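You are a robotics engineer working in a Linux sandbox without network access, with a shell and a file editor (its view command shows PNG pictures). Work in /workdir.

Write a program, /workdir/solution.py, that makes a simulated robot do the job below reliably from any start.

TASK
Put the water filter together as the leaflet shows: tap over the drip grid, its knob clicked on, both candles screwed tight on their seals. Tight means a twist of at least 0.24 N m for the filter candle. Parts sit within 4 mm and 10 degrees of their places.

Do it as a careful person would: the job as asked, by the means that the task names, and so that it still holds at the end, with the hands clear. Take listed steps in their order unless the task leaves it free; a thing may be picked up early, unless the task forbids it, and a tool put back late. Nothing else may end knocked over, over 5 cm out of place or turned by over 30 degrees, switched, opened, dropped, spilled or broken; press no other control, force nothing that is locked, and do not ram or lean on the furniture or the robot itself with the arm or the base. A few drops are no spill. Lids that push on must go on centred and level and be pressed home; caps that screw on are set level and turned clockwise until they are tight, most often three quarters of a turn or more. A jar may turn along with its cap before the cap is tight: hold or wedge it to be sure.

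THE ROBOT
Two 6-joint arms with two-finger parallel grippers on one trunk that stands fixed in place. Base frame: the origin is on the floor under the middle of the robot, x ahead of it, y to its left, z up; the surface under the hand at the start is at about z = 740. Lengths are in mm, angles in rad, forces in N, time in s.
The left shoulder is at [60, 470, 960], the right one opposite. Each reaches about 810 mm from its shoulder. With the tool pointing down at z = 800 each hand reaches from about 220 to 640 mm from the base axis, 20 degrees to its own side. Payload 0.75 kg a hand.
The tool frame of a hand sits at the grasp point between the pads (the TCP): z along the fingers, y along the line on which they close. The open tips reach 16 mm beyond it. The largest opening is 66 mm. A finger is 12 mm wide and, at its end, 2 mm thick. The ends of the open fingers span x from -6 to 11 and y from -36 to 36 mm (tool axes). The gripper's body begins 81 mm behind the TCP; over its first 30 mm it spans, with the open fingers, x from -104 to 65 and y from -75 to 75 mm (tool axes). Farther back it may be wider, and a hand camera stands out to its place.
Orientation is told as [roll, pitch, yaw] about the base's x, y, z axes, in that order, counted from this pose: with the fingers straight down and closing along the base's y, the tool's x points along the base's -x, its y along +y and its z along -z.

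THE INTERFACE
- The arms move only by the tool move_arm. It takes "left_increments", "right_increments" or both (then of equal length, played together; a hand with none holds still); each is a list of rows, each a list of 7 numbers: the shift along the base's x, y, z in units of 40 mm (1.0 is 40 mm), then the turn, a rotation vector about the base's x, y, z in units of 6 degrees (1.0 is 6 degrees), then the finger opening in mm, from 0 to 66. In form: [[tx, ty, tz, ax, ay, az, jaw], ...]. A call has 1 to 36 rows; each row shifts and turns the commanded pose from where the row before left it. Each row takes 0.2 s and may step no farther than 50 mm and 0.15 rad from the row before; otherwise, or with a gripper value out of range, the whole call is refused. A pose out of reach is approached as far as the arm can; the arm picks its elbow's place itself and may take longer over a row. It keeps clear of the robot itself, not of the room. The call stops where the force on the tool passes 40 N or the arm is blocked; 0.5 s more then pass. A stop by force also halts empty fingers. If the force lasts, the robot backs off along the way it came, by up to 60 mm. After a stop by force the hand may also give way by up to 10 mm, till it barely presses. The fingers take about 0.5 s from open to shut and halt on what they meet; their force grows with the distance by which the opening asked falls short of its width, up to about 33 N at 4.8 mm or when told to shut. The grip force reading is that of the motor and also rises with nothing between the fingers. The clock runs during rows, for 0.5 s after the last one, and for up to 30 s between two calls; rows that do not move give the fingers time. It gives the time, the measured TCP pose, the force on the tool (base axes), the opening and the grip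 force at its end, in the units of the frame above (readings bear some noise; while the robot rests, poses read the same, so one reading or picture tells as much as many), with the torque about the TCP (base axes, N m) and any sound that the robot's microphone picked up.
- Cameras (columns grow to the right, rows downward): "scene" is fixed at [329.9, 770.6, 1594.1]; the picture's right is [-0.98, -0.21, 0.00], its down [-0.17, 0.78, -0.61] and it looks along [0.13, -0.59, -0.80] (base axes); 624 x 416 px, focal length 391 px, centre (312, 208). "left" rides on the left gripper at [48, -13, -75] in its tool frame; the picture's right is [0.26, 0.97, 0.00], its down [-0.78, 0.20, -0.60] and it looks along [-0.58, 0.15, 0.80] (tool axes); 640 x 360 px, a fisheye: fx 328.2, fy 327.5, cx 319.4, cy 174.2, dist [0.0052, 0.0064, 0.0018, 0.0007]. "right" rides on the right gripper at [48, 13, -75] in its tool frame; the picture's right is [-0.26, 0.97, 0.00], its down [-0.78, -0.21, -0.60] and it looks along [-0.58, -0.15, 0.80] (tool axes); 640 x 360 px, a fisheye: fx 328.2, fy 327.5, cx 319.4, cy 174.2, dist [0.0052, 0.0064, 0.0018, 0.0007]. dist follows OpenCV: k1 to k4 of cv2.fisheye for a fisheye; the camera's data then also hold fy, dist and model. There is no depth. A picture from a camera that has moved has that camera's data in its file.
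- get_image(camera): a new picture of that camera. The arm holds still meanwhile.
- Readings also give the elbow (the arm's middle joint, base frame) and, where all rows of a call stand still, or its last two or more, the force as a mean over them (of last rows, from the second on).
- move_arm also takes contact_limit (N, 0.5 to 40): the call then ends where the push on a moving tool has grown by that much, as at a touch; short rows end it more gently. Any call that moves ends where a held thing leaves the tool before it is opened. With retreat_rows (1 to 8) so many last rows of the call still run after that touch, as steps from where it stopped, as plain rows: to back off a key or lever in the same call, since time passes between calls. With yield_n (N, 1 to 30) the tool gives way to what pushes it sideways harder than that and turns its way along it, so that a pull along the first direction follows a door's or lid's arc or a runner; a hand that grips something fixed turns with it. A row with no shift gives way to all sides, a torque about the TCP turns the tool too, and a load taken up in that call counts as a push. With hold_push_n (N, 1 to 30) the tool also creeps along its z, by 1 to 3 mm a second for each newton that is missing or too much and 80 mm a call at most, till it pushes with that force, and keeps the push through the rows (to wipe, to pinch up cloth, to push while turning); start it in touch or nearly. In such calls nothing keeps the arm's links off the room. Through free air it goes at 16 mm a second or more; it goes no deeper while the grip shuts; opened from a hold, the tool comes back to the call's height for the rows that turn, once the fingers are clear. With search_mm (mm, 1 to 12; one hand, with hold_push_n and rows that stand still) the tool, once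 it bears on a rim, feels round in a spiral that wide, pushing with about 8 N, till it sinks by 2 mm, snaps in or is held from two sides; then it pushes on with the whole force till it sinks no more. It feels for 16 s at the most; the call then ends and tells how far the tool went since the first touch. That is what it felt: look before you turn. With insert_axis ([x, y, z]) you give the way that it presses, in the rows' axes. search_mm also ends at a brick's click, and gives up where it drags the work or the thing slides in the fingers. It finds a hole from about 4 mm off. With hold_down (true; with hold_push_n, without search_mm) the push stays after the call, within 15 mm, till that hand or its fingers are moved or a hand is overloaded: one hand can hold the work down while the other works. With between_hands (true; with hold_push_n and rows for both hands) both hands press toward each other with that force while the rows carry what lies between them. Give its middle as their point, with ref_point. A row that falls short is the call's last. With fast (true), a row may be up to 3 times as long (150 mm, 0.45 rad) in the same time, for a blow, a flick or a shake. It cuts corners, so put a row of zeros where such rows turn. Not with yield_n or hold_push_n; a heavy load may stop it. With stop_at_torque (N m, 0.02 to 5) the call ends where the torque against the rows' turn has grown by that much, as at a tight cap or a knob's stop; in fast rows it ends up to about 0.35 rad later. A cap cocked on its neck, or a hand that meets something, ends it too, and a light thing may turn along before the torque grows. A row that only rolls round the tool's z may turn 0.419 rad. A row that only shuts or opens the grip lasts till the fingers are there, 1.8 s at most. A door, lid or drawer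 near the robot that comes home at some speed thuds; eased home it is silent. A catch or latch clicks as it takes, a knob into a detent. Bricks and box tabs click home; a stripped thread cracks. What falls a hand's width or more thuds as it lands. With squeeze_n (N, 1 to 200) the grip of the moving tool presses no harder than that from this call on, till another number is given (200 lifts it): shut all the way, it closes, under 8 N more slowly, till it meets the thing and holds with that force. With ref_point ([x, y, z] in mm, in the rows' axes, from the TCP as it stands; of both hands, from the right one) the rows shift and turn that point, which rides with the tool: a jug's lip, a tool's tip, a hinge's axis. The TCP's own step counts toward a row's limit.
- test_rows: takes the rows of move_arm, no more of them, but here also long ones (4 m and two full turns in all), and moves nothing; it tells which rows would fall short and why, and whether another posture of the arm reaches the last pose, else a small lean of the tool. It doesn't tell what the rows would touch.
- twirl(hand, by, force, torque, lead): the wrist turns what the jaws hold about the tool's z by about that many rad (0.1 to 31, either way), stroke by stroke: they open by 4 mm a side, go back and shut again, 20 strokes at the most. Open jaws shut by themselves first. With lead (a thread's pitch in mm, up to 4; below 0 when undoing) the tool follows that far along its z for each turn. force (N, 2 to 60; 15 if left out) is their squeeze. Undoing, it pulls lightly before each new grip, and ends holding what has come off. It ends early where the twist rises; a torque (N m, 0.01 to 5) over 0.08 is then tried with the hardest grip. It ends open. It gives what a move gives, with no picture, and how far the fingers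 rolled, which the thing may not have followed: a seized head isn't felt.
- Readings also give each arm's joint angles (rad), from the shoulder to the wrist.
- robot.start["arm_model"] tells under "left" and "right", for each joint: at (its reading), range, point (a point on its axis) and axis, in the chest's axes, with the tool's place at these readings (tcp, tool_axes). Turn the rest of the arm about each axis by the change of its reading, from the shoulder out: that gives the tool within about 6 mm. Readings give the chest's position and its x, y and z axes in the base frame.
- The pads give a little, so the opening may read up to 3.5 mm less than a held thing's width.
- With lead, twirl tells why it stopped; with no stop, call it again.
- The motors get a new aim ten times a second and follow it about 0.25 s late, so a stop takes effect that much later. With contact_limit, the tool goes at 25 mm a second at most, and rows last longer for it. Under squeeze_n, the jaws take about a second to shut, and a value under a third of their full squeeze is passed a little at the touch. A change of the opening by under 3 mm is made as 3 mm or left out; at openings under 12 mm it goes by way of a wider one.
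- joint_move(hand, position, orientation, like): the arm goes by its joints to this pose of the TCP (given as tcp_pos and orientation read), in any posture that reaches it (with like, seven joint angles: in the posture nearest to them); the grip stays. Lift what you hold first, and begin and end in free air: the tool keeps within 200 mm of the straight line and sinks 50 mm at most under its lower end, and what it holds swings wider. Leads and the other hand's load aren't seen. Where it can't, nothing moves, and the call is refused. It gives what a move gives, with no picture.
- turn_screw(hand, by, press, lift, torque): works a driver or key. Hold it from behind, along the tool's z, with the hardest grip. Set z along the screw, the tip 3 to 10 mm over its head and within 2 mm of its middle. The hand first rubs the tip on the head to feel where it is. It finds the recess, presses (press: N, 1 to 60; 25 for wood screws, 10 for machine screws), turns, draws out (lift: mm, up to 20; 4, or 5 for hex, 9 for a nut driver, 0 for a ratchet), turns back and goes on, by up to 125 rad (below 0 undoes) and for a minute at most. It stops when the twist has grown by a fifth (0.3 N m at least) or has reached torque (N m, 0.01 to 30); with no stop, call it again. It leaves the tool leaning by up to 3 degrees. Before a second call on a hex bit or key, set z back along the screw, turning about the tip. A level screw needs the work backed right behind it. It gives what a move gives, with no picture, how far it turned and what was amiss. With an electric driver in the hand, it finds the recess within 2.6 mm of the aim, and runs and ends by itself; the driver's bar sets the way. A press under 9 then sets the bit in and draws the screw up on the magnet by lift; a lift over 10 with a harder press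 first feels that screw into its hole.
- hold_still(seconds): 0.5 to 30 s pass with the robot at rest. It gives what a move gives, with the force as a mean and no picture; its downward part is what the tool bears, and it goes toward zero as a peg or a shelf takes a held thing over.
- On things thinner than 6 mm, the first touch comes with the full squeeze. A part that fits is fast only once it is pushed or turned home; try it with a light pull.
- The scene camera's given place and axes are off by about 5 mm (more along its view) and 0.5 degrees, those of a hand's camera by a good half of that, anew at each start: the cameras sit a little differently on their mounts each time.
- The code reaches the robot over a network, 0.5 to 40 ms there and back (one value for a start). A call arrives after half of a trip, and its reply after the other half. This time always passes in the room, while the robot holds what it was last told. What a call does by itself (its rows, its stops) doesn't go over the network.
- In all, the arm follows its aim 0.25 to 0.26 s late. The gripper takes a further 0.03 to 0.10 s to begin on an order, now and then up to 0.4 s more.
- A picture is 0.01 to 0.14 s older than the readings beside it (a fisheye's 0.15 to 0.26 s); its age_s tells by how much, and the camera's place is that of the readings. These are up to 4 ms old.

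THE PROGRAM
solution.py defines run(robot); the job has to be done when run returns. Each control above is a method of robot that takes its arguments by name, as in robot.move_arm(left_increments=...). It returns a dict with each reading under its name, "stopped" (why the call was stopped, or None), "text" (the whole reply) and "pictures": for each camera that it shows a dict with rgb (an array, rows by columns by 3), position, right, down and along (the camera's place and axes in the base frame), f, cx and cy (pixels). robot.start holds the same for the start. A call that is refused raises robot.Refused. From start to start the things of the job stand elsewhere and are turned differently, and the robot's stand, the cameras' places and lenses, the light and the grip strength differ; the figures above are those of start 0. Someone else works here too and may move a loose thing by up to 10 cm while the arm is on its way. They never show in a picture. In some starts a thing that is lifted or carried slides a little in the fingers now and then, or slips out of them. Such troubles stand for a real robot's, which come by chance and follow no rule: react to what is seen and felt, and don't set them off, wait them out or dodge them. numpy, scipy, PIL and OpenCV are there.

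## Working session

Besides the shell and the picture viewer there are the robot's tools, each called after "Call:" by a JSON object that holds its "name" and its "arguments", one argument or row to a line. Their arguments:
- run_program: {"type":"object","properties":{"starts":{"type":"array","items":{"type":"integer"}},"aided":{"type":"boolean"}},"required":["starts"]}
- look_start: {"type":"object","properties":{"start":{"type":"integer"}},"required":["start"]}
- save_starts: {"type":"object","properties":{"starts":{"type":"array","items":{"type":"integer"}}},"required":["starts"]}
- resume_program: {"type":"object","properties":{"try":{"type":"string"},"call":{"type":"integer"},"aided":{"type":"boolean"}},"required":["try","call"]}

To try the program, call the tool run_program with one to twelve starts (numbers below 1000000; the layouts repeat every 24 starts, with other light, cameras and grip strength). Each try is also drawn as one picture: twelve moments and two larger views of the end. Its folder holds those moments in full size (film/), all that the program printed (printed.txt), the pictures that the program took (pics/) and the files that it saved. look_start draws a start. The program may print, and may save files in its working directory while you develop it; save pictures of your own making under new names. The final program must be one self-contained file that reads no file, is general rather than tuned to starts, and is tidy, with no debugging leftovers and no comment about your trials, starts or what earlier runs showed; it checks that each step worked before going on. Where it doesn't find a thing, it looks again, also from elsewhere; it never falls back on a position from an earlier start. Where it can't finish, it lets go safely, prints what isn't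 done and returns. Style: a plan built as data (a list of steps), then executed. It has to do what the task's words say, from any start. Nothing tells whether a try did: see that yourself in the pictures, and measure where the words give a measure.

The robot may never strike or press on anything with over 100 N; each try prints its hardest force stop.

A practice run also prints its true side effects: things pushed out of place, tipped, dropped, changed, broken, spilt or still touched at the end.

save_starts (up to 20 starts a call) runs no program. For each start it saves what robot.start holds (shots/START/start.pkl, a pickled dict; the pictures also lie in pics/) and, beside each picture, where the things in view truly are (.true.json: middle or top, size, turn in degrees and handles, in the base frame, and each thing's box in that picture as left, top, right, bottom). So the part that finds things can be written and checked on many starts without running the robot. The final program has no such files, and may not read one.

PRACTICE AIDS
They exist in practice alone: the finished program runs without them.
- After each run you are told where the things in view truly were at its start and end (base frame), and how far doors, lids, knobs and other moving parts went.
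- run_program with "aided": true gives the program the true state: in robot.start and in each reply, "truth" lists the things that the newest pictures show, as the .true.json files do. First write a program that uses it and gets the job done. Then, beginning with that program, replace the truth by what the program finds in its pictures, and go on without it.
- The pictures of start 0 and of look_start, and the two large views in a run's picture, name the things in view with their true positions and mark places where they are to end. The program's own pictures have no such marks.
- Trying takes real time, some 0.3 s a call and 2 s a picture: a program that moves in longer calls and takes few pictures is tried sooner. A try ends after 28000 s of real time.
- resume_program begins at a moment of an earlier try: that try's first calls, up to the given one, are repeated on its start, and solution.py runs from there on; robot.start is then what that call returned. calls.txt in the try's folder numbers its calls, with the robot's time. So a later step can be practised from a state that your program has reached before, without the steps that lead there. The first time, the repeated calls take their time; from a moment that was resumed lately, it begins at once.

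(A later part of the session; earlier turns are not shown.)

```bash
cd /workdir && cat src/h_moves.py src/i_skills.py
```

```text
# ---------------------------------------------------------------- moving the hands

STRETCHED_ELBOW = 1.05


class Mover:
    """Moves the tools to true poses."""

    def __init__(self, robot):
        self.robot = robot
        self.arms = {hand: Arm(robot, hand) for hand in SIDES}
        for hand, arm in self.arms.items():
            arm.partner = self.arms[other_than(hand)]
        self.world = World(robot, self.arms)
        self.space = Space(self.world)

    def rest_pose(self, hand):
        return Pose([330, 470 * SIDES[hand], 1010], tool_axes(0.0))

    def follow(self, hand, path, wrench=None, learn=0.0):
        """Runs through a path, and pushes with the wrench at its end, if need be up to the force limit.

        The friction of a stretched elbow alone can read as that limit; the arm then goes on.
        """
        arm = self.arms[hand]
        for _ in range(3):
            stopped = arm.follow(path, wrench, learn)
            if not stopped or "force" in stopped and wrench is not None:
                return
            path = path[np.abs(np.array(path) - arm.q).max(1).argmin():]
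            if "force" not in stopped or min(q[2] for q in path[:5]) > STRETCHED_ELBOW:
                break
            arm.reset(arm.q)
        raise Trouble(f"the {hand} hand was {stopped}")

    def travel(self, hand, goal):
        step = 28 if self.world.held_by(hand) else 42
        path = [q for leg in self.space.route(hand, goal) for q in paced(hand, leg, step)]
        if path:
            self.follow(hand, path, learn=0.7)

    def slide(self, hand, goal, step=15.0, learn=0.7, wrench=None):
        path = [self.world.readings_for(hand, tool) for tool in line(self.world.pose(hand), goal)]
        self.follow(hand, paced(hand, [self.arms[hand].q] + path[1:], step), wrench, learn)

    def settle(self, hand, goal, tolerance=0.7, point=(0, 0, 10), tries=4):
        """Corrects the tool's pose until a point of it (tool frame) is that near its place."""
        for _ in range(tries):
            tool = self.world.pose(hand)
            miss = goal.out(point) - tool.out(point)
            if np.linalg.norm(miss * [1, 1, 0.5]) < tolerance and np.linalg.norm(tool.to(goal)[3:]) < 0.012:
                return
            self.slide(hand, goal)

    def rests(self, hand):
        return np.linalg.norm(self.world.pose(hand).p - self.rest_pose(hand).p) < 40

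    def rest(self, hand):
        away = not self.rests(hand)
        if away:
            self.travel(hand, self.rest_pose(hand))
        if away or not self.arms[hand].aim_known:
            self.arms[hand].reset(self.world.readings_for(hand, self.rest_pose(hand)))

    def use(self, hand):
        """Gets the other hand out of this one's way."""
        self.rest(other_than(hand))

    def bear(self, hand, weight):
        part = self.world.held_by(hand)
        lever = self.world.pose(part).p - self.world.pose(hand).p if part else np.zeros(3)
        self.arms[hand].load = weight * np.r_[UP, np.cross(lever, UP)]


# ---------------------------------------------------------------- keeping the parts in sight

PARTS = ["stand", *SEATS]
SURE_MATCH = 0.45
OUTLOOKS = {"left": [(340, 250), (590, 400), (330, 560)], "right": [(340, -20), (570, -170), (330, -360)]}
TABLE_TOP = Ground(0.0, (SEARCH_X > 225) & (SEARCH_X < 800) & (SEARCH_Y > -600) & (SEARCH_Y < 900))


def well_seen(part, seen):
    faces_some_way = any(any(solid.at) for solid in SHAPES[kind_of(part)])
    return seen.samples > 12 and seen.match > SURE_MATCH and (seen.aside > 14 or not faces_some_way)


class Scout(Mover):
    """Finds the parts, and finds them again when they are not where they were."""

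    def __init__(self, robot):
        super().__init__(robot)
        self.room = Room(self.world, self.space)
        self.doubted = set()

    def look(self, camera, view=None):
        """Corrects the belief by a new picture, and notes the parts that it fails to show."""
        seen = self.world.fit(view or self.world.take(camera))
        for part, sighting in seen.items():
            if sighting.samples > 20 and sighting.match < 0.2:
                self.doubted.add(part)
            elif sighting.samples > 10 and sighting.match > SURE_MATCH:
                self.doubted.discard(part)
        return seen

    def chart(self, camera, view=None):
        view = view or self.world.take(camera)
        self.look(camera, view)
        return Chart(view)

    def go_and_see(self, hand, point, distance=400.0, heading=None):
        """Turns a hand's camera on a point; tells whether that could be done."""
        tool = self.space.outlook(hand, np.array([*point, TABLE][:3], float), distance, heading)
        if tool is not None:
            self.use(hand)
            self.arms[hand].jaw = 66.0
            self.travel(hand, tool)
        return tool is not None

    def seat_of(self, part):
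        return self.world.pose(SEATS[part].on).out(SEATS[part].at)

    def inspect(self, part, hand, view=None):
        """Looks at a part, and if it is not seen in its seat, also higher up and cocked."""
        view = view or self.world.take(hand)
        seen = self.look(hand, view).get(part, UNSEEN)
        if seen.samples > 12 and seen.match < SURE_MATCH and part in self.room.loose():
            entry = SEATS[part].entry
            self.world.loosen(part, spread(3, entry / 3, min(0.15, 0.4 * entry / RADIUS[kind_of(part)]), 0.03))
            seen = self.look(hand, view).get(part, UNSEEN)
        return seen

    def study(self, part, hand):
        """Looks at a part of the filter from one place after another, until it is clear how it sits and faces."""
        kind, other = kind_of(part), other_than(hand)
        best = self.inspect(part, hand) if RADIUS[kind] < 50 else UNSEEN
        for eye, distance, heading in ((hand, 260, None), (hand, 320, np.pi), (other, 300, np.pi), (other, 330, None)):
            pose = self.world.pose(part)
            middle = pose.out([EXTENT[kind] - RADIUS[kind], 0, 0.7 * HEIGHT[kind]])
            if not well_seen(part, best) and self.go_and_see(eye, middle, distance, heading and pose.yaw + heading):
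                self.world.loosen_together(self.room.stack_on(part), spread(0, 0, 0, 0.04))
                best = max(best, self.inspect(part, eye), key=lambda seen: (well_seen(part, seen), seen.match))
        if best.match < (0.42 if part in self.room.loose() else 0.25):
            self.doubted.add(part)
            raise Trouble(f"the {part} is not to be seen in its place")

    def adopt(self, charts, parts, ground=TABLE_TOP):
        """Searches the pictures for these parts and notes those that are found; tells which are not."""
        world, missing = self.world, list(parts)
        known = [(kind_of(p), world.pose(p)) for p in world.parts if p not in parts]
        for find in search(charts, [kind_of(p) for p in parts], known, ground):
            part = next(p for p in missing if kind_of(p) == find.kind)
            missing.remove(part)
            self.doubted.discard(part)
            if part not in world.parts or np.linalg.norm(world.pose(part).to(find.pose) * [1, 1, 0, 0, 0, 100]) > 8:
                world.put_down(part, find.pose, 4, ground.floor)
        world.forget(missing)
        return missing

    def survey(self):
        """Looks over the table with all three cameras, measures how they sit, and finds every part."""
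        for hand, arm in self.arms.items():
            arm.reset(joints_for(hand, self.rest_pose(hand)))
        self.adopt([self.chart("scene")], ["stand", "dish", "lid"])
        charts = []
        for hand, points in OUTLOOKS.items():
            measured = False
            for point in points:
                if self.go_and_see(hand, point):
                    view = self.world.take(hand)
                    measured = measured or self.world.measure_mount(hand, view)
                    charts.append(self.chart(hand, view))
        charts.append(self.chart("scene"))
        self.room.table = table_from([chart.table_votes() for chart in charts])
        self.seek(self.adopt(charts, PARTS), charts)

    def found_in_seat(self, part, hand, view):
        """Tries whether a picture shows a lost part in or on its seat."""
        world, seat = self.world, SEATS[part]
        if seat.on in self.room.vessels():
            place = Pose(self.seat_of(part), about_z(world.value[part].yaw)).up(seat.rest)
            world.put(part, place, spread(2.5, 2.5, 0.02, 0.06), on=seat.on)
            seen = self.inspect(part, hand, view)
            if seen.samples > 20 and seen.match > SURE_MATCH:
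                self.study(part, hand)
                self.doubted.discard(part)
                return True
            world.forget([part])
        return False

    def rummage(self, part):
        """Looks whether a lost part has fallen into its seat, the topmost vessel or the tray; tells whether it has."""
        vessel, charts = self.room.vessels()[-1], []
        floor = self.world.pose(vessel).out([0, 0, FLOORS[vessel]])
        tray = self.seat_of("grid") + HEIGHT["grid"] * UP
        grounds = [Ground(middle[2] - TABLE, np.hypot(SEARCH_X - middle[0], SEARCH_Y - middle[1]) < radius)
                   for middle, radius in ((floor, 94 - RADIUS[kind_of(part)]), (tray, 50 - RADIUS[kind_of(part)]))]
        point = (floor + tray) / 2 if part in ("grid", "knob") else floor
        for hand, heading in ((BUILDER, None), (other_than(BUILDER), None), (BUILDER, 0.0)):
            if self.go_and_see(hand, point + 30 * UP, 290, heading):
                charts.append(self.chart(hand))
                if (self.found_in_seat(part, hand, charts[-1].view)
                        or any(ground.cells.any() and not self.adopt(charts, [part], ground) for ground in grounds)):
                    return True
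        return False

    def seek(self, parts, charts=()):
        """Looks for lost parts: near where they were, then all over the table, and in the filter itself."""
        world, charts = self.world, list(charts)
        last = {p: world.pose(p).p[:2] for p in parts if p in world.parts}
        world.forget(parts)
        filter_discs = self.room.covered(["stand"] if "stand" in world.parts else [])
        over_filter = [p for p, point in last.items() if gaps_to(point, filter_discs) < 15]
        parts = [p for p in parts if not (p in over_filter and self.rummage(p))]
        nearer = lambda point: min(SIDES, key=lambda h: np.linalg.norm(shoulder_of(h)[:2] - point))
        stops = [(nearer(last[p]), last[p] - [40, 0], None) for p in parts if p in last]
        stops += [(hand, point, heading) for heading in (None, 1.2, -1.2) for hand in SIDES for point in OUTLOOKS[hand]]
        for hand, point, heading in stops:
            if parts and self.go_and_see(hand, point, 360, heading):
                charts = charts[-5:] + [self.chart(hand), self.chart("scene")]
                parts = self.adopt(charts, parts)
        parts = [p for p in parts if not (filter_discs and p in world.value and self.rummage(p))]
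        if parts:
            raise Trouble(f"the {' and the '.join(parts)} cannot be found")


# ---------------------------------------------------------------- handling the parts

STAND_DRAG = 1.5
TUCKING_GAP = 23.0


def press(force):
    return np.r_[-force * UP, 0, 0, 0]


def pinched(kind, in_tool):
    """A part's pose in the tool once the pads have centred and squared it."""
    pinch = PINCHES[kind]
    point = in_tool.out([0, 0, pinch.height])
    point[1] -= np.sign(point[1]) * pinch.radius
    axis = in_tool.R[:, 2]
    square = turn(np.cross(axis, unit(axis * [1, 0, 1])))
    return Pose(square @ (in_tool.p - point) + point * [1, 0, 1], square @ in_tool.R)


class Handler(Scout):
    """Takes parts up and sets them down."""

    def unsettle(self):
        """Allows for the play in the stack after it was touched."""
        for base in self.room.vessels():
            self.world.loosen_together(self.room.stack_on(base), spread(0.7, 0, 0, 0.01))

    def confirm(self, hand, part):
        """Looks whether a part is still where it was."""
        if part in self.room.fitted:
            return self.look(hand)
        view = self.world.take(hand)
        for doubt in (3, 7):
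            self.world.loosen_together(self.room.stack_on(part), spread(doubt, 0, 0, 0.03))
            seen = self.look(hand, view).get(part, UNSEEN)
            if seen.samples < 10 or seen.match > 0.35:
                return
        self.doubted.add(part)
        raise Trouble(f"the {part} is not where it was")

    def take_hold(self, part, grasp):
        world, hand, kind = self.world, grasp.hand, kind_of(part)
        arm, pinch = self.arms[hand], PINCHES[kind]
        over = HEIGHT[kind] - pinch.height + pinch.inset
        tool = lambda height: tool_on(kind, world.pose(part), grasp).up(height)
        arm.jaw = gap_for(kind)
        self.travel(hand, drawn_in(hand, tool(over + 25)))
        self.confirm(hand, part)
        self.slide(hand, tool(over + 5))
        self.settle(hand, tool(over + 5), 1.5, tries=2)
        self.slide(hand, tool(0), step=7)
        self.settle(hand, tool(0), 1.3, tries=3)
        arm.grip(0, squeeze_n=pinch.squeeze)
        if not self.grips(hand, part):
            raise Trouble(f"the {hand} hand has missed the {part}")

    def grips(self, hand, part):
        width = self.arms[hand].width
        return width > 1.2 and abs(width - PINCHES[kind_of(part)].width) < 4.5

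    def pick(self, part, grasp):
        world, hand, kind = self.world, grasp.hand, kind_of(part)
        self.take_hold(part, grasp)
        if world.pose(part).p[2] < TABLE + 3:
            self.room.came_from[part] = world.pose(part).p
        world.hold(part, hand, pinched(kind, world.pose(hand).inv() @ world.pose(part)))
        self.bear(hand, PINCHES[kind].weight)
        self.slide(hand, drawn_in(hand, world.pose(hand).up(22)), step=8, learn=0.3)
        self.see_held(hand, 1.0)

    def see_held(self, hand, doubt):
        """Measures how a part lies in the fingers."""
        part, view = self.world.held_by(hand), self.world.take(hand)
        swing = 0.04 if PINCHES[kind_of(part)].radius else 0.012
        for scale in (doubt, 4.0) if self.grips(hand, part) else ():
            self.world.loosen(part, np.diag(np.square(scale * np.array([1.5, 0.3, 1.5, swing / 2, swing, swing]))))
            if self.look(hand, view).get(part, UNSEEN).match > 0.28:
                return
        raise Trouble(f"the {part} does not sit well in the {hand} hand")

    def tool_for(self, part, pose):
        return pose @ self.world.value[part].inv()

    def let_go(self, hand):
        world, arm, part = self.world, self.arms[hand], self.world.held_by(hand)
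        arm.load = np.zeros(6)
        arm.relax(loose_for(kind_of(part)) if part else min(66.0, arm.width + 10))
        if part:
            world.put(part, world.pose(part), spread(1.5, 2.5, 0.02, 0.04), on=hand)

    def back_off(self, hand, height=45.0):
        self.slide(hand, drawn_in(hand, self.world.pose(hand).up(height)), step=10, learn=0.3)

    def set_down(self, part, target):
        world, hand = self.world, self.world.holder[part]
        self.travel(hand, drawn_in(hand, self.tool_for(part, target).up(18)))
        self.slide(hand, self.tool_for(part, target), step=5, learn=0, wrench=press(1.5))
        standing = world.pose(part)
        self.let_go(hand)
        world.put_down(part, standing, 3)
        self.back_off(hand)
        self.confirm(hand, part)

    def carry(self, part, move):
        self.pick(part, move.grasp)
        self.set_down(part, move.target)

    def offer(self, part, facing):
        """Brings a held part to just above its seat."""
        world, hand, entry = self.world, self.world.holder[part], SEATS[part].entry
        above = lambda height: self.tool_for(part, Pose(self.seat_of(part), facing).up(entry + height))
        self.travel(hand, drawn_in(hand, above(20)))
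        self.see_held(hand, 1.0)
        if SEATS[part].on == "stand" and "stand" in self.doubted:
            if self.look("scene").get("stand", UNSEEN).match < 0.3:
                raise Trouble("the stand is not where it was")
            self.doubted.discard("stand")
        self.slide(hand, above(6), step=7)
        self.see_held(hand, 0.2)
        self.settle(hand, above(4), 0.7, world.value[part].p)

    def lower(self, part, facing):
        """Lets a held part down into its seat; a close fit goes down in small circles, so that it finds its way in."""
        world, hand, seat = self.world, self.world.holder[part], SEATS[part]
        goal = self.tool_for(part, Pose(self.seat_of(part), facing).up(seat.drop))
        if seat.stir:
            helix = [goal.moved(seat.stir * min(3, k + 1, 25 - k) / 3 * level(k * np.pi / 4))
                     .up(np.interp(k, [0, 19], [seat.entry - seat.drop + 1, -2])) for k in range(26)]
            self.follow(hand, [world.readings_for(hand, tool) for tool in helix], wrench=press(seat.push))
        else:
            self.slide(hand, goal, step=4, learn=0, wrench=press(seat.push))
        self.unsettle()

    def tuck(self, part, hand):
        """Pushes a ring down its stud with the fingertips, for it may hang there."""
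        tool = self.world.pose(hand)
        tips = lambda height: Pose(self.seat_of(part) + (HEIGHT[kind_of(part)] + height) * UP - tool.R @ [3.5, 0, 16], tool.R)
        self.slide(hand, tips(SEATS[part].entry + 4), step=8)
        self.arms[hand].grip(TUCKING_GAP)
        self.settle(hand, tips(SEATS[part].entry + 2), 1.2, tries=2)
        self.slide(hand, tips(0), step=4, learn=0, wrench=press(2))

    def push_down(self, hand, force):
        self.slide(hand, self.world.pose(hand), learn=0, wrench=press(force))

    def misfit(self, part):
        """How far a part is beside and above its seat."""
        d = self.world.pose(part).p - self.seat_of(part)
        return np.hypot(d[0], d[1]), d[2]

    def drag(self, grasp, spot):
        """Pulls the stand over the table by its lip, with the grid in its tray."""
        world, hand = self.world, grasp.hand
        self.take_hold("stand", grasp)
        start, stand = world.pose(hand), world.pose("stand")
        way = np.r_[spot[:2] - stand.p[:2], 0]
        self.arms[hand].load = np.r_[STAND_DRAG * unit(way), 0, 0, 0]
        try:
            self.slide(hand, start.moved(way), step=14, learn=0)
        finally:
            self.let_go(hand)
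            world.put_down("stand", world.pose(hand) @ start.inv() @ stand, 6)
            self.reckon_grid()
        self.back_off(hand)
        self.look(hand)

    def reckon_grid(self):
        if "grid" in self.room.fitted:
            self.world.put("grid", Pose(self.seat_of("grid")), spread(1, 0.3, 0.002, 0.01), on="stand")

    def steady(self, part, hand, side):
        """Pinches a fitted part's rim, as near the bearing side as there is room, and holds it down."""
        pose, space = self.world.pose(part), self.space
        options = [(cost + 4 * lean ** 2 + 2 * wrap(grasp.bearing - side) ** 2, grasp, tool)
                   for lean in LEANS if lean <= PINCHES[part].lean
                   for cost, grasp, tool in stances(hand, part, pose, lean, 0, 35)]
        for _, grasp, tool in sorted(options, key=lambda o: o[0])[:60]:
            if (space.gap_to_other_arm(hand, [joints_for(hand, tool.up(h)) for h in (0, 40)]) > 0
                    and space.cramp(hand, part, tool, gap_for(part), None) < 3):
                self.take_hold(part, grasp)
                return self.push_down(hand, 9)
        raise Trouble(f"the {part} cannot be held down")
```

```bash
cd /workdir && cat src/j_job.py; cat dev/x3.py dev/r.py dev/harness.py dev/mk.sh dev/show.sh
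```

```text
# ---------------------------------------------------------------- the job

PITCH, STROKE = 3.0, 5.6
SCREWING_GRIP, SCREWING_PRESS = 68.0, 10.0
RISING, TIGHT = 0.2, 0.43


class Job(Handler):
    """The steps of the plan. Each can be begun again after a trouble."""

    # ---- preparing the table

    def shift_first(self, parts):
        """Shifts one of these parts to a better place; tells whether there was one."""
        part, move = self.room.next_move(parts)
        if part:
            self.use(move.grasp.hand)
            self.carry(part, move)
        return bool(part)

    def make_room(self):
        for _ in range(24):
            if not self.shift_first(self.room.misplaced()):
                break
        if any(self.room.in_lane(part) for part in self.room.loose()):
            raise Trouble("the way of the stand is not clear")

    def draw_stand(self):
        for _ in range(6):
            self.make_room()
            if np.linalg.norm(self.room.work_spot().p - self.world.pose("stand").p) < 12:
                self.study("stand", other_than(BUILDER))
                self.room.drawn = True
                return
            grasp, spot = self.room.next_pull()
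            self.use(grasp.hand)
            self.drag(grasp, spot)
        raise Trouble("the stand does not come to the work spot")

    # ---- fitting a part

    def fetch(self, part):
        """Takes a part up in a way that serves for its seat; tells the way that it is to face there."""
        for _ in range(4):
            move = self.room.way_to_seat(part, self.world.pose(part))
            if move.cost < HANDY + 2 or not self.shift_first([part]) and move.grasp:
                self.use(move.grasp.hand)
                self.pick(part, move.grasp)
                return move.target.R
        raise Trouble(f"the {part} cannot be brought within reach")

    def insert(self, part):
        """Fetches a part and lowers it into its seat; tells the hand that still holds it."""
        facing = self.fetch(part)
        hand, seat = self.world.holder[part], SEATS[part]
        for _ in range(3):
            self.offer(part, facing)
            self.lower(part, facing)
            if self.misfit(part)[1] < seat.drop + 5:
                return hand
            self.back_off(hand, 15)
        raise Trouble(f"the {part} does not go in")

    def leave(self, part):
        """Lets a part go in its seat, and draws the hand back."""
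        world, hand, seat = self.world, self.world.holder[part], SEATS[part]
        self.let_go(hand)
        pose = world.pose(part)
        place = Pose([*pose.p[:2], self.seat_of(part)[2] + seat.rest], about_z(pose.yaw))
        world.put(part, place, spread(1.5, 2.5, 0.02, 0.04), on=seat.on)
        if kind_of(part) == "seal":
            self.tuck(part, hand)
        self.back_off(hand, 80 if kind_of(part) in ("seal", "cage") else 45)
        return hand

    def fault(self, part):
        """How badly a part sits; below 1 it is well in its seat."""
        world, seat = self.world, SEATS[part]
        pose, (beside, above) = world.pose(part), self.misfit(part)
        askew = min(abs(wrap(pose.yaw - world.pose("stand").yaw - yaw)) for yaw in seat.yaws) if seat.yaws else 0
        return max(beside / 4.5, (above - seat.rest) / 3.5, pose.tilt * RADIUS[kind_of(part)] / 1.6, askew / 0.09)

    def accept(self, part):
        """Notes a part as fitted, level in its seat."""
        world, seat, pose = self.world, SEATS[part], self.world.pose(part)
        yaw = pose.yaw
        if seat.yaws:
            yaw += np.pi * (abs(wrap(yaw - world.pose("stand").yaw - seat.yaws[0])) > np.pi / 2)
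        place = Pose([*pose.p[:2], self.seat_of(part)[2] + seat.rest], about_z(yaw))
        world.put(part, place, spread(0.6, 0 if seat.rest else 0.3, 0.001, 0.01), on=seat.on)
        self.room.fitted.append(part)

    def fit(self, part):
        for bearable in (1.0, 1.2, 1.5, 2.0):
            if self.fault(part) > 1:
                self.insert(part)
                self.study(part, self.leave(part))
            if self.fault(part) < bearable:
                return self.accept(part)
        raise Trouble(f"the {part} does not sit well")

    def click_on(self, part):
        """Sets the knob on its stem and presses it until it clicks, while the other hand holds the tank down."""
        hand, tank = self.insert(part), SEATS[part].on
        arm, helper = self.arms[hand], other_than(hand)
        self.steady(tank, helper, self.world.pose(tank).yaw + np.pi)
        arm.heard = ""
        for force in (17, 23, 30):
            if not arm.heard:
                self.push_down(hand, force)
        if not arm.heard:
            raise Trouble(f"the {part} does not click")
        self.unsettle()
        self.leave(part)
        self.accept(part)
        self.let_go(helper)
        self.back_off(helper)
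        self.unsettle()
        self.look(hand)
        self.look(helper)

    # ---- screwing a candle down

    def wound_back(self, part, height=0.0):
        """The upright pose of the builder's tool round a candle, turned as far back as a stroke needs."""
        tool = Pose(self.world.pose(part).p, tool_axes(0.0)).up(SCREWING_GRIP + height)
        return tool @ Pose(R=about_z(SIDES[BUILDER] * joints_for(BUILDER, tool)[5] - STROKE / 2))

    def stroke(self, part):
        """Turns a gripped candle, in ever smaller steps as it nears its seal; tells whether it came tight."""
        arm, turned, twists = self.arms[BUILDER], 0.0, [0.0]
        while turned < STROKE - 0.01:
            to_go = self.misfit(part)[1] * 2 * np.pi / PITCH
            step = max(0.08, 0.4 * (to_go - 1.2)) if to_go < 12 else STROKE
            step = min(STROKE - turned, 0.04 if twists[-1] > RISING else step)
            stopped = arm.roll(step)
            turned += step
            self.world.value[part] = self.world.value[part].up(-step * PITCH / (2 * np.pi))
            if stopped or not self.grips(BUILDER, part):
                raise Trouble(f"the {part} cannot be turned")
            twists.append(arm.torque[2])
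            if twists[-1] > TIGHT or min(twists[-3:]) > TIGHT - 0.1:
                return True
        return False

    def tighten(self, part):
        world, hand, arm = self.world, BUILDER, self.arms[BUILDER]
        self.use(hand)
        arm.jaw = 60.0
        self.travel(hand, self.wound_back(part, 30))
        self.look(hand)
        self.settle(hand, self.wound_back(part, 24), 1.2, tries=2)
        self.slide(hand, self.wound_back(part), step=6)
        for _ in range(6):
            self.settle(hand, self.wound_back(part), 1.3, tries=2)
            arm.grip(0, squeeze_n=200)
            self.push_down(hand, SCREWING_PRESS)
            tight = self.stroke(part)
            arm.relax(56)
            if tight:
                break
            arm.roll(-STROKE)
            self.unsettle()
            self.look(hand)
        self.back_off(hand, 50)
        self.unsettle()
        world.loosen_together(self.room.stack_on(SEATS[part].on), spread(0, 0, 0, 0.05))
        world.loosen(part, spread(0, 1.5, 0, 0))
        self.look(hand)
        if not tight or self.misfit(part)[1] > 3.5:
            raise Trouble(f"the {part} does not come tight on its seal")

    # ---- troubles

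    def empty_hands(self):
        """Sets down what the hands hold, or notes that it is lost, and draws them back."""
        for arm in self.arms.values():
            arm.relax(arm.jaw)
        for hand in SIDES:
            part = self.world.held_by(hand)
            if part and not self.grips(hand, part):
                self.world.put_down(part, self.world.pose(part), 10)
                self.doubted.add(part)
            if not self.world.held_by(hand) and not self.rests(hand):
                self.let_go(hand)
                self.back_off(hand, 70)
        for hand in SIDES:
            if part := self.world.held_by(hand):
                self.use(hand)
                self.bear(hand, PINCHES[kind_of(part)].weight)
                self.set_down(part, self.room.spare_place(part))

    def take_stock(self):
        """Looks over the table, and seeks the loose parts that are not where they were."""
        self.look("scene")
        movable = self.room.loose() + ["stand"] * ("tap tank" not in self.room.fitted)
        lost = [part for part in movable if part in self.doubted or part not in self.world.parts]
        if "stand" in lost:
            self.world.forget(self.room.fitted)
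        self.seek(lost)
        if "stand" in lost:
            self.reckon_grid()

    def withdraw(self):
        for hand in SIDES:
            self.rest(hand)

    def carry_out(self, step):
        """Does a step, and begins it again after a trouble; tells the trouble that made it give up, if any."""
        trouble = None
        for _ in range(TRIES):
            try:
                if trouble:
                    self.empty_hands()
                    self.withdraw()
                if self.room.table:
                    self.take_stock()
                if trouble and self.room.drawn:
                    self.study(self.room.vessels()[-1], BUILDER)
                return step.action(self, *step.parts)
            except (Trouble, self.robot.Refused) as error:
                trouble = error
                print(f"Trouble in '{step.text}': {error}")
        return trouble

    def stand_down(self):
        for action in (self.empty_hands, self.withdraw):
            try:
                action()
            except (Trouble, self.robot.Refused) as error:
                print(f"Trouble in standing down: {error}")


Step = namedtuple("Step", "text action parts", defaults=((),))
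TRIES = 5
PLAN = [
    Step("find the parts", Job.survey),
    Step("lay the drip grid in the tray", Job.fit, ["grid"]),
    Step("draw the stand within reach of both hands", Job.draw_stand),
    Step("set the tap tank on the stand, its tap over the grid", Job.fit, ["tap tank"]),
    Step("click the knob on the tap", Job.click_on, ["knob"]),
    Step("set the stone cage in the tap tank", Job.fit, ["cage"]),
    Step("set the middle dish on the tap tank", Job.fit, ["dish"]),
    Step("hang the cartridge in the dish", Job.fit, ["cartridge"]),
    Step("set the candle tank on the dish", Job.fit, ["candle tank"]),
    Step("put a seal on the first stud", Job.fit, ["seal 1"]),
    Step("put a seal on the second stud", Job.fit, ["seal 2"]),
    Step("set a candle on the first stud", Job.fit, ["candle 1"]),
    Step("screw the first candle tight", Job.tighten, ["candle 1"]),
    Step("set a candle on the second stud", Job.fit, ["candle 2"]),
    Step("screw the second candle tight", Job.tighten, ["candle 2"]),
    Step("put the lid on", Job.fit, ["lid"]),
    Step("take the hands away", Job.withdraw),
]


def run(robot):
    job = Job(robot)
    for k, step in enumerate(PLAN):
        if job.carry_out(step):
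            job.stand_down()
            print("Not done: " + "; ".join(later.text for later in PLAN[k:]) + ".")
            return
    print("The water filter is put together.")
traced(Job,'pick','insert','lower','leave','drag','set_down','steady','tighten','empty_hands','stand_down','rummage','study','found_in_seat')
_seek=Job.seek
def seek(s,parts,charts=()):
    if parts: log('SEEK',parts); tr_dump(*[kind_of(p) for p in parts])
    return _seek(s,parts,charts)
Job.seek=seek
_fault=Job.fault
def fault(s,part):
    f=_fault(s,part); P=s.world.pose(part)
    if f<8: log('FAULT',part,'%.2f'%f,np.round(s.misfit(part),1),'tilt %.3f'%P.tilt,'yaw %.1f'%np.degrees(wrap(P.yaw-s.world.pose('stand').yaw))); tr_dump(kind_of(part),kind_of(SEATS[part].on))
    return f
Job.fault=fault
_lower=Job.lower
def lower(s,part,facing):
    log('offered',np.round(s.misfit(part),1)); _lower(s,part,facing); log('lowered',np.round(s.misfit(part),1))
Job.lower=lower
_roll=Arm.roll
def roll(s,a):
    r=_roll(s,a); log('  roll %.2f q6 %.3f lag %.0f T'%(a,s.q[5],1000*(joints_for(s.hand,s.aim)[5]-s.q[5])),s.torque,s.reading.p,s.width,r); return r
Arm.roll=roll
_print=print
def print(*a): log('PRINT',*a); _print(*a)
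def go(s,first=0,last=99):
    try:
        for k,step in list(enumerate(PLAN))[first:last]:
            log('STEP',k,step.text,'clock',Rec.last['clock'] if Rec.n and hasattr(Rec,'last') and 'clock' in Rec.last else '')
            if s.carry_out(step): s.stand_down(); print('Not done from',step.text); break
            save_state(s,f'before step {k+1}')
            if k==0: log('table',s.room.table)
        s.world.take('scene'); tr_dump(*SHAPES)
    except Exception: log(traceback.format_exc()); _print('CRASH')
def run(robot):
    go(Job(Rec(robot)))


# ======== dev harness
import pickle, time, os, traceback
exec(open('/workdir/dev/util.py').read())
LOG=open('dev.txt','w'); T0=time.time(); LOG.write(time.ctime()+' cpus %d\n'%os.cpu_count())
def log(*a):
    LOG.write(f'{time.time()-T0:4.0f} #{Rec.n} '+' '.join(str(x) for x in a)+'\n'); LOG.flush()
class Rec:
    n=0; truth=None
    def __init__(s,r): s.r=r; s.start=r.start; s.Refused=r.Refused; s.calls=[]; Rec.truth=r.start.get('truth')
    def __getattr__(s,name):
        def f(**k):
            o=getattr(s.r,name)(**k); Rec.n+=1; Rec.last=o
            if name=='get_image': Rec.truth=o.get('truth'); Rec.pic=o['pictures'][k['camera']]
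            s.calls.append((name,k,{a:b for a,b in o.items() if a not in('pictures','truth')}))
            extra=[l for l in o.get('text','').split('\n') if not l.startswith(('stops so far','left_','right_','clock','chest','left joints','right joints')) and l.strip()] if name!='get_image' else []
            if extra: log('   TEXT',name,' | '.join(extra)[:400])
            return o
        return f
NF=[0]
_fit=World.fit
def fit(self,view,parts=None):
    NF[0]+=1; before={p:self.pose(p) for p in self.parts}; c0=self.frame(view.camera)[0]; v0=dict(self.value)
    snap=dict(value=dict(self.value),index=dict(self.index),cov=self.cov.astype(np.float64),holder=dict(self.holder),arms={h:(a.q,a.sense,a.width) for h,a in self.arms.items()},pic=Rec.pic,camera=view.camera,parts=parts,truth=Rec.truth)
    enc=lambda v:('P',v.p,v.R) if isinstance(v,Pose) else v
    snap['value']={k:enc(v) for k,v in snap['value'].items()}
    os.makedirs('snap',exist_ok=True); pickle.dump(snap,open(f'snap/{NF[0]}.pkl','wb'))
    seen=_fit(self,view,parts); d=c0.to(view.pose); tr=truth_things(Rec.truth or []); out=[]
    for p,x in seen.items():
        P=self.pose(p); e=''; c=[t for k,t in tr if k==kind_of(p)]
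        if c:
            t=min(c,key=lambda t:np.linalg.norm(t.p-P.p)); h=HEIGHT[kind_of(p)]/2; ee=P.out([0,0,h])-t.out([0,0,h]); e=' e%.1f,%.1f,%.1f'%tuple(ee)
            if p in('stand','tap tank'): e+=' y%.1f'%np.degrees(wrap(P.yaw-t.yaw))
            if t.true_tilt or P.tilt>0.015: e+=' t%.1f/%d'%(np.degrees(P.tilt),t.true_tilt)
        mv=np.linalg.norm(v0[p].p-self.value[p].p)
        if self.holder[p] or mv>0.4 or (x.match<0.4 and x.samples>15) or P.p[2]>745 or p=='stand': out.append(f"{p}{'*' if self.holder[p] else ''}:{x.samples:.0f}/{x.match:.2f}{f'/a{x.aside:.0f}' if x.aside else ''} m{mv:.1f}{e}")
    log(f'  look{NF[0]}',view.camera[0],np.round(d[:3],1),np.round(d[3:]*1e3),'; '.join(out))
    return seen
World.fit=fit
_follow=Arm.follow
def follow(self,path,wrench=None,learn=0):
    r=_follow(self,path,wrench,learn); a=chain(self.hand,path[-1]).tool; d=a.to(chain(self.hand,self.q).tool)
    log('  mv',self.hand[0],len(path),np.round(a.p).astype(int),'err',np.round(d[:3],1),np.round((self.q-path[-1])*1e3).astype(int),'F',np.round(self.force).astype(int),'w',self.width,'push' if wrench is not None else '',r[:70])
    return r
Arm.follow=follow
def traced(cls,*names):
    for n in names:
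        def w(f,n=n):
            def g(self,*a,**k):
                log(n.upper(),*[(np.round(x.p).astype(int) if isinstance(x,Pose) else x) for x in a]); return f(self,*a,**k)
            return g
        if hasattr(cls,n): setattr(cls,n,w(getattr(cls,n)))
def seed_truth(W,truth):
    T={}
    for k,p in truth_things(truth):
        n=k if k not in('seal','candle') else k+(' 2' if k+' 1' in T else ' 1'); T[n]=p; W.put_down(n,p,1.0)
def enc(v):
    if isinstance(v,Pose): return {'__P':(v.p,v.R)}
    if isinstance(v,dict): return {k:enc(x) for k,x in v.items()}
    if isinstance(v,list): return [enc(x) for x in v]
    return v
def dec(v):
    if isinstance(v,dict): return Pose(*v['__P']) if '__P' in v else {k:dec(x) for k,x in v.items()}
    if isinstance(v,list): return [dec(x) for x in v]
    return v
SKIP=('robot','arms','world','space','room','partner')
def save_state(s,tag=''):
    os.makedirs('state',exist_ok=True); f=lambda o:enc({k:v for k,v in o.__dict__.items() if k not in SKIP})
    pickle.dump(dict(job=f(s),world=f(s.world),arms={h:f(a) for h,a in s.arms.items()},nf=NF[0],room={k:(tuple(v) if k=='table' else v) for k,v in f(s.room).items()}),open(f'state/{Rec.n}.pkl','wb')); log('=== STATE',Rec.n,tag)
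def load_state(cls,r,run,call):
    d=pickle.load(open(f'/workdir/runs/{run}/state/{call}.pkl','rb')); s=cls.__new__(cls); s.__dict__.update(dec(d['job'])); s.robot=r; s.arms={}
    for h,a in d['arms'].items(): A=Arm.__new__(Arm); A.__dict__.update(dec(a)); A.robot=r; s.arms[h]=A
    for h,A in s.arms.items(): A.partner=s.arms[other_than(h)]; A.__dict__.setdefault('aim_known',True)
    W=World.__new__(World); W.__dict__.update(dec(d['world'])); W.robot=r; W.arms=s.arms; s.world=W; s.space=Space(W); s.room=Room(W,s.space); s.room.__dict__.update(dec(d['room'])); s.room.table=Table(*s.room.table); Rec.n=call; NF[0]=d['nf']
    return s
def tr_dump(*kinds):
    for t in Rec.truth or []:
        if NAMES.get(t['name']) in kinds: log('   TRUE',t['name'],t['centre'],t['yaw'],t['tilt'],t['foot_top_z'])

_search=search
def search(charts,wanted,known,allowed):
    t=time.time(); F=_search(charts,wanted,known,allowed); log('SEARCH',round(allowed.floor),len(charts),f'{time.time()-t:.0f}s',wanted if len(wanted)<5 else '','; '.join(f'{f.kind} {f.score:.2f} {f.pose.p[:2].round()} {f.pose.yaw:.2f}' for f in F)); return F
#!/bin/bash
cd /workdir; cat src/[a-z]_*.py > solution.py; [ -n "$1" ] && cat dev/harness.py "$@" >> solution.py; python3 -m py_compile solution.py && wc -l solution.py
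#!/bin/bash
# show.sh [run] [regex to drop]
d=$(ls -d /workdir/runs/${1:-*}* | tail -1); echo $d
sed 's/np.float64//g; s/\(\.[0-9][0-9]\)[0-9][0-9][0-9]*/\1/g' $d/dev.txt | grep -v '^ \[' | grep -v 'TEXT [a-z_]* stops so far: [0-9]*, the hardest at [0-9]* N$' | grep -Ev "${2:-zzzz}" | cut -c1-${3:-230}
```

```bash
cd /workdir && cat dev/ov.py dev/y3.py dev/y4.py dev/common.py; dev/show.sh 023_start19 'mv |roll' 260 | grep -n -A14 'STUDY candle tank'
```

```text
# ov.py run n [n...]: overlay of the belief after fitting on snapshot n
exec(open('/workdir/dev/common.py').read())
class A: pass
def world_of(run,n):
    d=pickle.load(open(f'/workdir/runs/{run}/snap/{n}.pkl','rb')); W=World.__new__(World)
    W.value={k:(Pose(v[1],v[2]) if isinstance(v,tuple) else v) for k,v in d['value'].items()}; W.index=d['index']; W.cov=d['cov']; W.holder=d['holder']; W.arms={}
    for h,(q,s,w) in d['arms'].items(): a=A(); a.q,a.sense,a.width,a.hand,a.travelled=q,s,w,h,0; W.arms[h]=a
    v=View(d['pic']); v.camera=d['camera']; return W,v,d
if __name__=='__main__':
    ims=[]
    for n in sys.argv[2:]:
        raw=n.endswith('r'); n=n.rstrip('r')
        W,v,d=world_of(sys.argv[1],n); seen=W.fit(v)
        print(n,{p:(round(s.samples),round(s.match,2)) for p,s in seen.items()})
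        im=overlay(v,[] if raw else [(SHAPES[kind_of(p)],W.pose(p)) for p in W.parts],s=1.5,gain=1.4); im=cv2.resize(im,(960,540)); cv2.putText(im,n,(5,20),0,0.7,(0,255,255),2); ims.append(im)
    if len(ims)%2 and len(ims)>1: ims.append(0*ims[0])
    cv2.imwrite('/tmp/ov.png',ims[0] if len(ims)==1 else np.vstack([np.hstack(ims[i:i+2]) for i in range(0,len(ims),2)]))
import pickle,numpy as np
R=pickle.load(open('/tmp/y_a.pkl','rb'))+pickle.load(open('/tmp/y_b.pkl','rb'))
for p in ('stand','tap tank','candle tank'):
  for cam in ('hand','scene'):
    X=np.array([r[4:] for r in R if r[2]==p and (r[3]=='s')==(cam=='scene')],float)
    print(p,cam,len(X),'rows: found samples; cols: share <.25 .25-.4 .4-.55 >.55 ; n/bad(>2.5deg)/rms')
    for lo,hi in ((0,3),(3,6),(6,10),(10,16),(16,30),(30,999)):
        out=[]
        for a,b in ((0,.25),(.25,.4),(.4,.55),(.55,1.1)):
            sh=X[:,4]/(X[:,3]+1e-9); m=(X[:,4]>=lo)&(X[:,4]<hi)&(sh>=a)&(sh<b)&(X[:,5]>0.3)
            out.append(f'{m.sum():3d}/{(abs(X[m,1])>2.5).sum():2d}/{np.sqrt((X[m,1]**2).mean()) if m.any() else 0:4.1f}')
        print(f'  {lo:2d}-{hi:3d}','   '.join(out))
# phantom test: a part that is not in its seat is tried there; and the same for one that is
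__name__='x'; exec(open('/workdir/dev/ov.py').read())
import re
for run in sys.argv[1].split(','):
  L=open(f'/workdir/runs/{run}/dev.txt').read().split('\n'); last=0; marks=[]
  for l in L:
    m=re.search(r'look(\d+) (\w+)',l)
    if m and m[2]!='s': last=int(m[1])
    m=re.search(r'FAULT ([a-z 12]+?) \d+\.\d',l)
    if m: marks.append((m[1],last))
  out=[]
  for part,n in marks:
    order=list(SEATS); nxt=order[order.index(part)+1:][:1]
    for p,real in [(part,1)]+[(q,0) for q in nxt]:
        W,v,d=world_of(run,n); seat=SEATS[p]; yaw=W.pose(p).yaw; W.forget([p]); W.fit(v)
        if not real and p=='tap tank': yaw=W.pose('stand').yaw
        W.put(p,Pose(W.pose(seat.on).out(seat.at),about_z(yaw)).up(seat.rest),spread(2.5,2.5,0.02,0.06),on=seat.on)
        s=W.fit(v).get(p,UNSEEN); s1=s
        if s.samples>12 and s.match<0.35:
            W.loosen(p,spread(3,seat.entry/3,min(0.15,0.4*seat.entry/RADIUS[kind_of(p)]),0.03)); s=W.fit(v).get(p,UNSEEN)
        out.append(f"{'+' if real else '-'}{p} {s.samples:.0f}/{s.match:.2f}")
  print(run,'; '.join(out),flush=True)
import pickle,glob,sys,os,json,time
for f in sorted(glob.glob('/workdir/src/[a-z]_*.py')): exec(compile(open(f).read(),f,'exec'))
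exec(open('/workdir/dev/util.py').read())
188:2074 #291 STUDY candle tank right
189-2082 #293   look79 right [ 0.1  0.4 -0.5] [-1.  1.  1.] candle tank:315/0.63 m1.3 e-1.9,-0.8,-0.2; dish:276/0.57 m0.9 e-2.4,-0.0,0.0; cartridge:51/0.35 m1.2 e-2.2,-0.3,0.1; stand:9/0.47 m0.4 e-1.7,0.6,0.4 y0.3
190-2091 #295   look80 right [-0.1  1.3 -0.5] [ 1. -4.  4.] candle tank:355/0.64/a11 m0.7 e-1.6,-0.8,0.5; dish:207/0.53 m0.5 e-1.9,0.1,0.1; cartridge:36/0.20 m0.5 e-1.8,-0.2,0.1; stand:18/0.46 m0.6 e-1.7,-0.0,0.5 y0.3
191-2107 #299   look81 left [0.1 0.2 0.5] [-2. -0.  1.] candle tank:371/0.55/a27 m0.1 e-1.7,-0.9,0.5; dish:216/0.51 m0.1 e-1.9,0.0,0.1; cartridge:43/0.11 m0.0 e-1.8,-0.2,0.1
192-2107 #299 FAULT candle tank 0.29 [ 1.3 -0.1] tilt 0.002 yaw -86.6
193-2107 #299    TRUE middle dish [379.0, -133.0, 928.0] -65.0 0 [912.0, 944.0]
194-2107 #299    TRUE candle tank [378.0, -133.0, 983.0] -86.0 0 [935.0, 1031.0]
195-2107 #299 === STATE 299 before step 9
196-2107 #299 STEP 9 put a seal on the first stud clock 
197-2111 #300   look82 s [0.1 0.  0.1] [0. 0. 0.] stand:91/0.58/a13 m0.3 e-2.0,0.0,0.4 y0.2; dish:83/0.56 m0.1 e-2.0,0.0,0.0; candle tank:79/0.48/a14 m0.3 e-2.0,-0.8,0.5; tap tank:30/0.39 m0.2 e-1.5,0.1,0.2 y-1.8; cage:21/0.59 m0.2 e-2.6,-0.2,-0.0; cartridge:15/0.
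198-2111 #300 INSERT seal 1
199-2118 #302 PICK seal 1 Grasp(hand='right', bearing=4.97, side=1, lean=0.13)
200-2125 #304   look83 right [0.7 0.6 1. ] [ 1. -3. -0.] 
201-2143 #310   look84 right [0.1 0.  0.3] [ 0. -1. -1.] seal 1*:125/0.74 m1.3 e-2.2,0.7,-1.1 t0.4/1
202-2165 #313   look85 right [-0.  -0.3 -0.1] [-1.  1. -0.] dish:143/0.49 m0.1 e-1.9,0.1,0.0; seal 1*:126/0.69 m0.7 e-1.1,0.6,-1.8 t0.8/1; candle tank:113/0.52 m0.2 e-2.1,-0.6,0.4; cartridge:31/0.45 m0.2 e-1.9,0.0,0.1
```

```bash
cd /workdir && OMP_NUM_THREADS=1 python3 dev/ov.py 023_start19 79r 80r 85r 86
```

```text
79 {'candle tank': (315, np.float64(0.63)), 'dish': (276, np.float64(0.57)), 'cartridge': (51, np.float64(0.35)), 'candle 2': (38, np.float64(0.7)), 'candle 1': (32, np.float64(0.61)), 'lid': (28, np.float64(0.87)), 'seal 1': (20, np.float64(0.84)), 'stand': (9, np.float64(0.47))}
80 {'candle tank': (355, np.float64(0.64)), 'dish': (207, np.float64(0.53)), 'lid': (59, np.float64(0.74)), 'cartridge': (36, np.float64(0.2)), 'seal 2': (25, np.float64(0.69)), 'candle 2': (22, np.float64(0.6)), 'stand': (18, np.float64(0.46)), 'seal 1': (16, np.float64(0.51))}
85 {'dish': (143, np.float64(0.49)), 'seal 1': (126, np.float64(0.69)), 'candle tank': (113, np.float64(0.52)), 'cartridge': (31, np.float64(0.45))}
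86 {'dish': (136, np.float64(0.43)), 'seal 1': (126, np.float64(0.66)), 'candle tank': (76, np.float64(0.6)), 'cartridge': (39, np.float64(0.47)), 'candle 1': (4, np.float64(0.79))}
```

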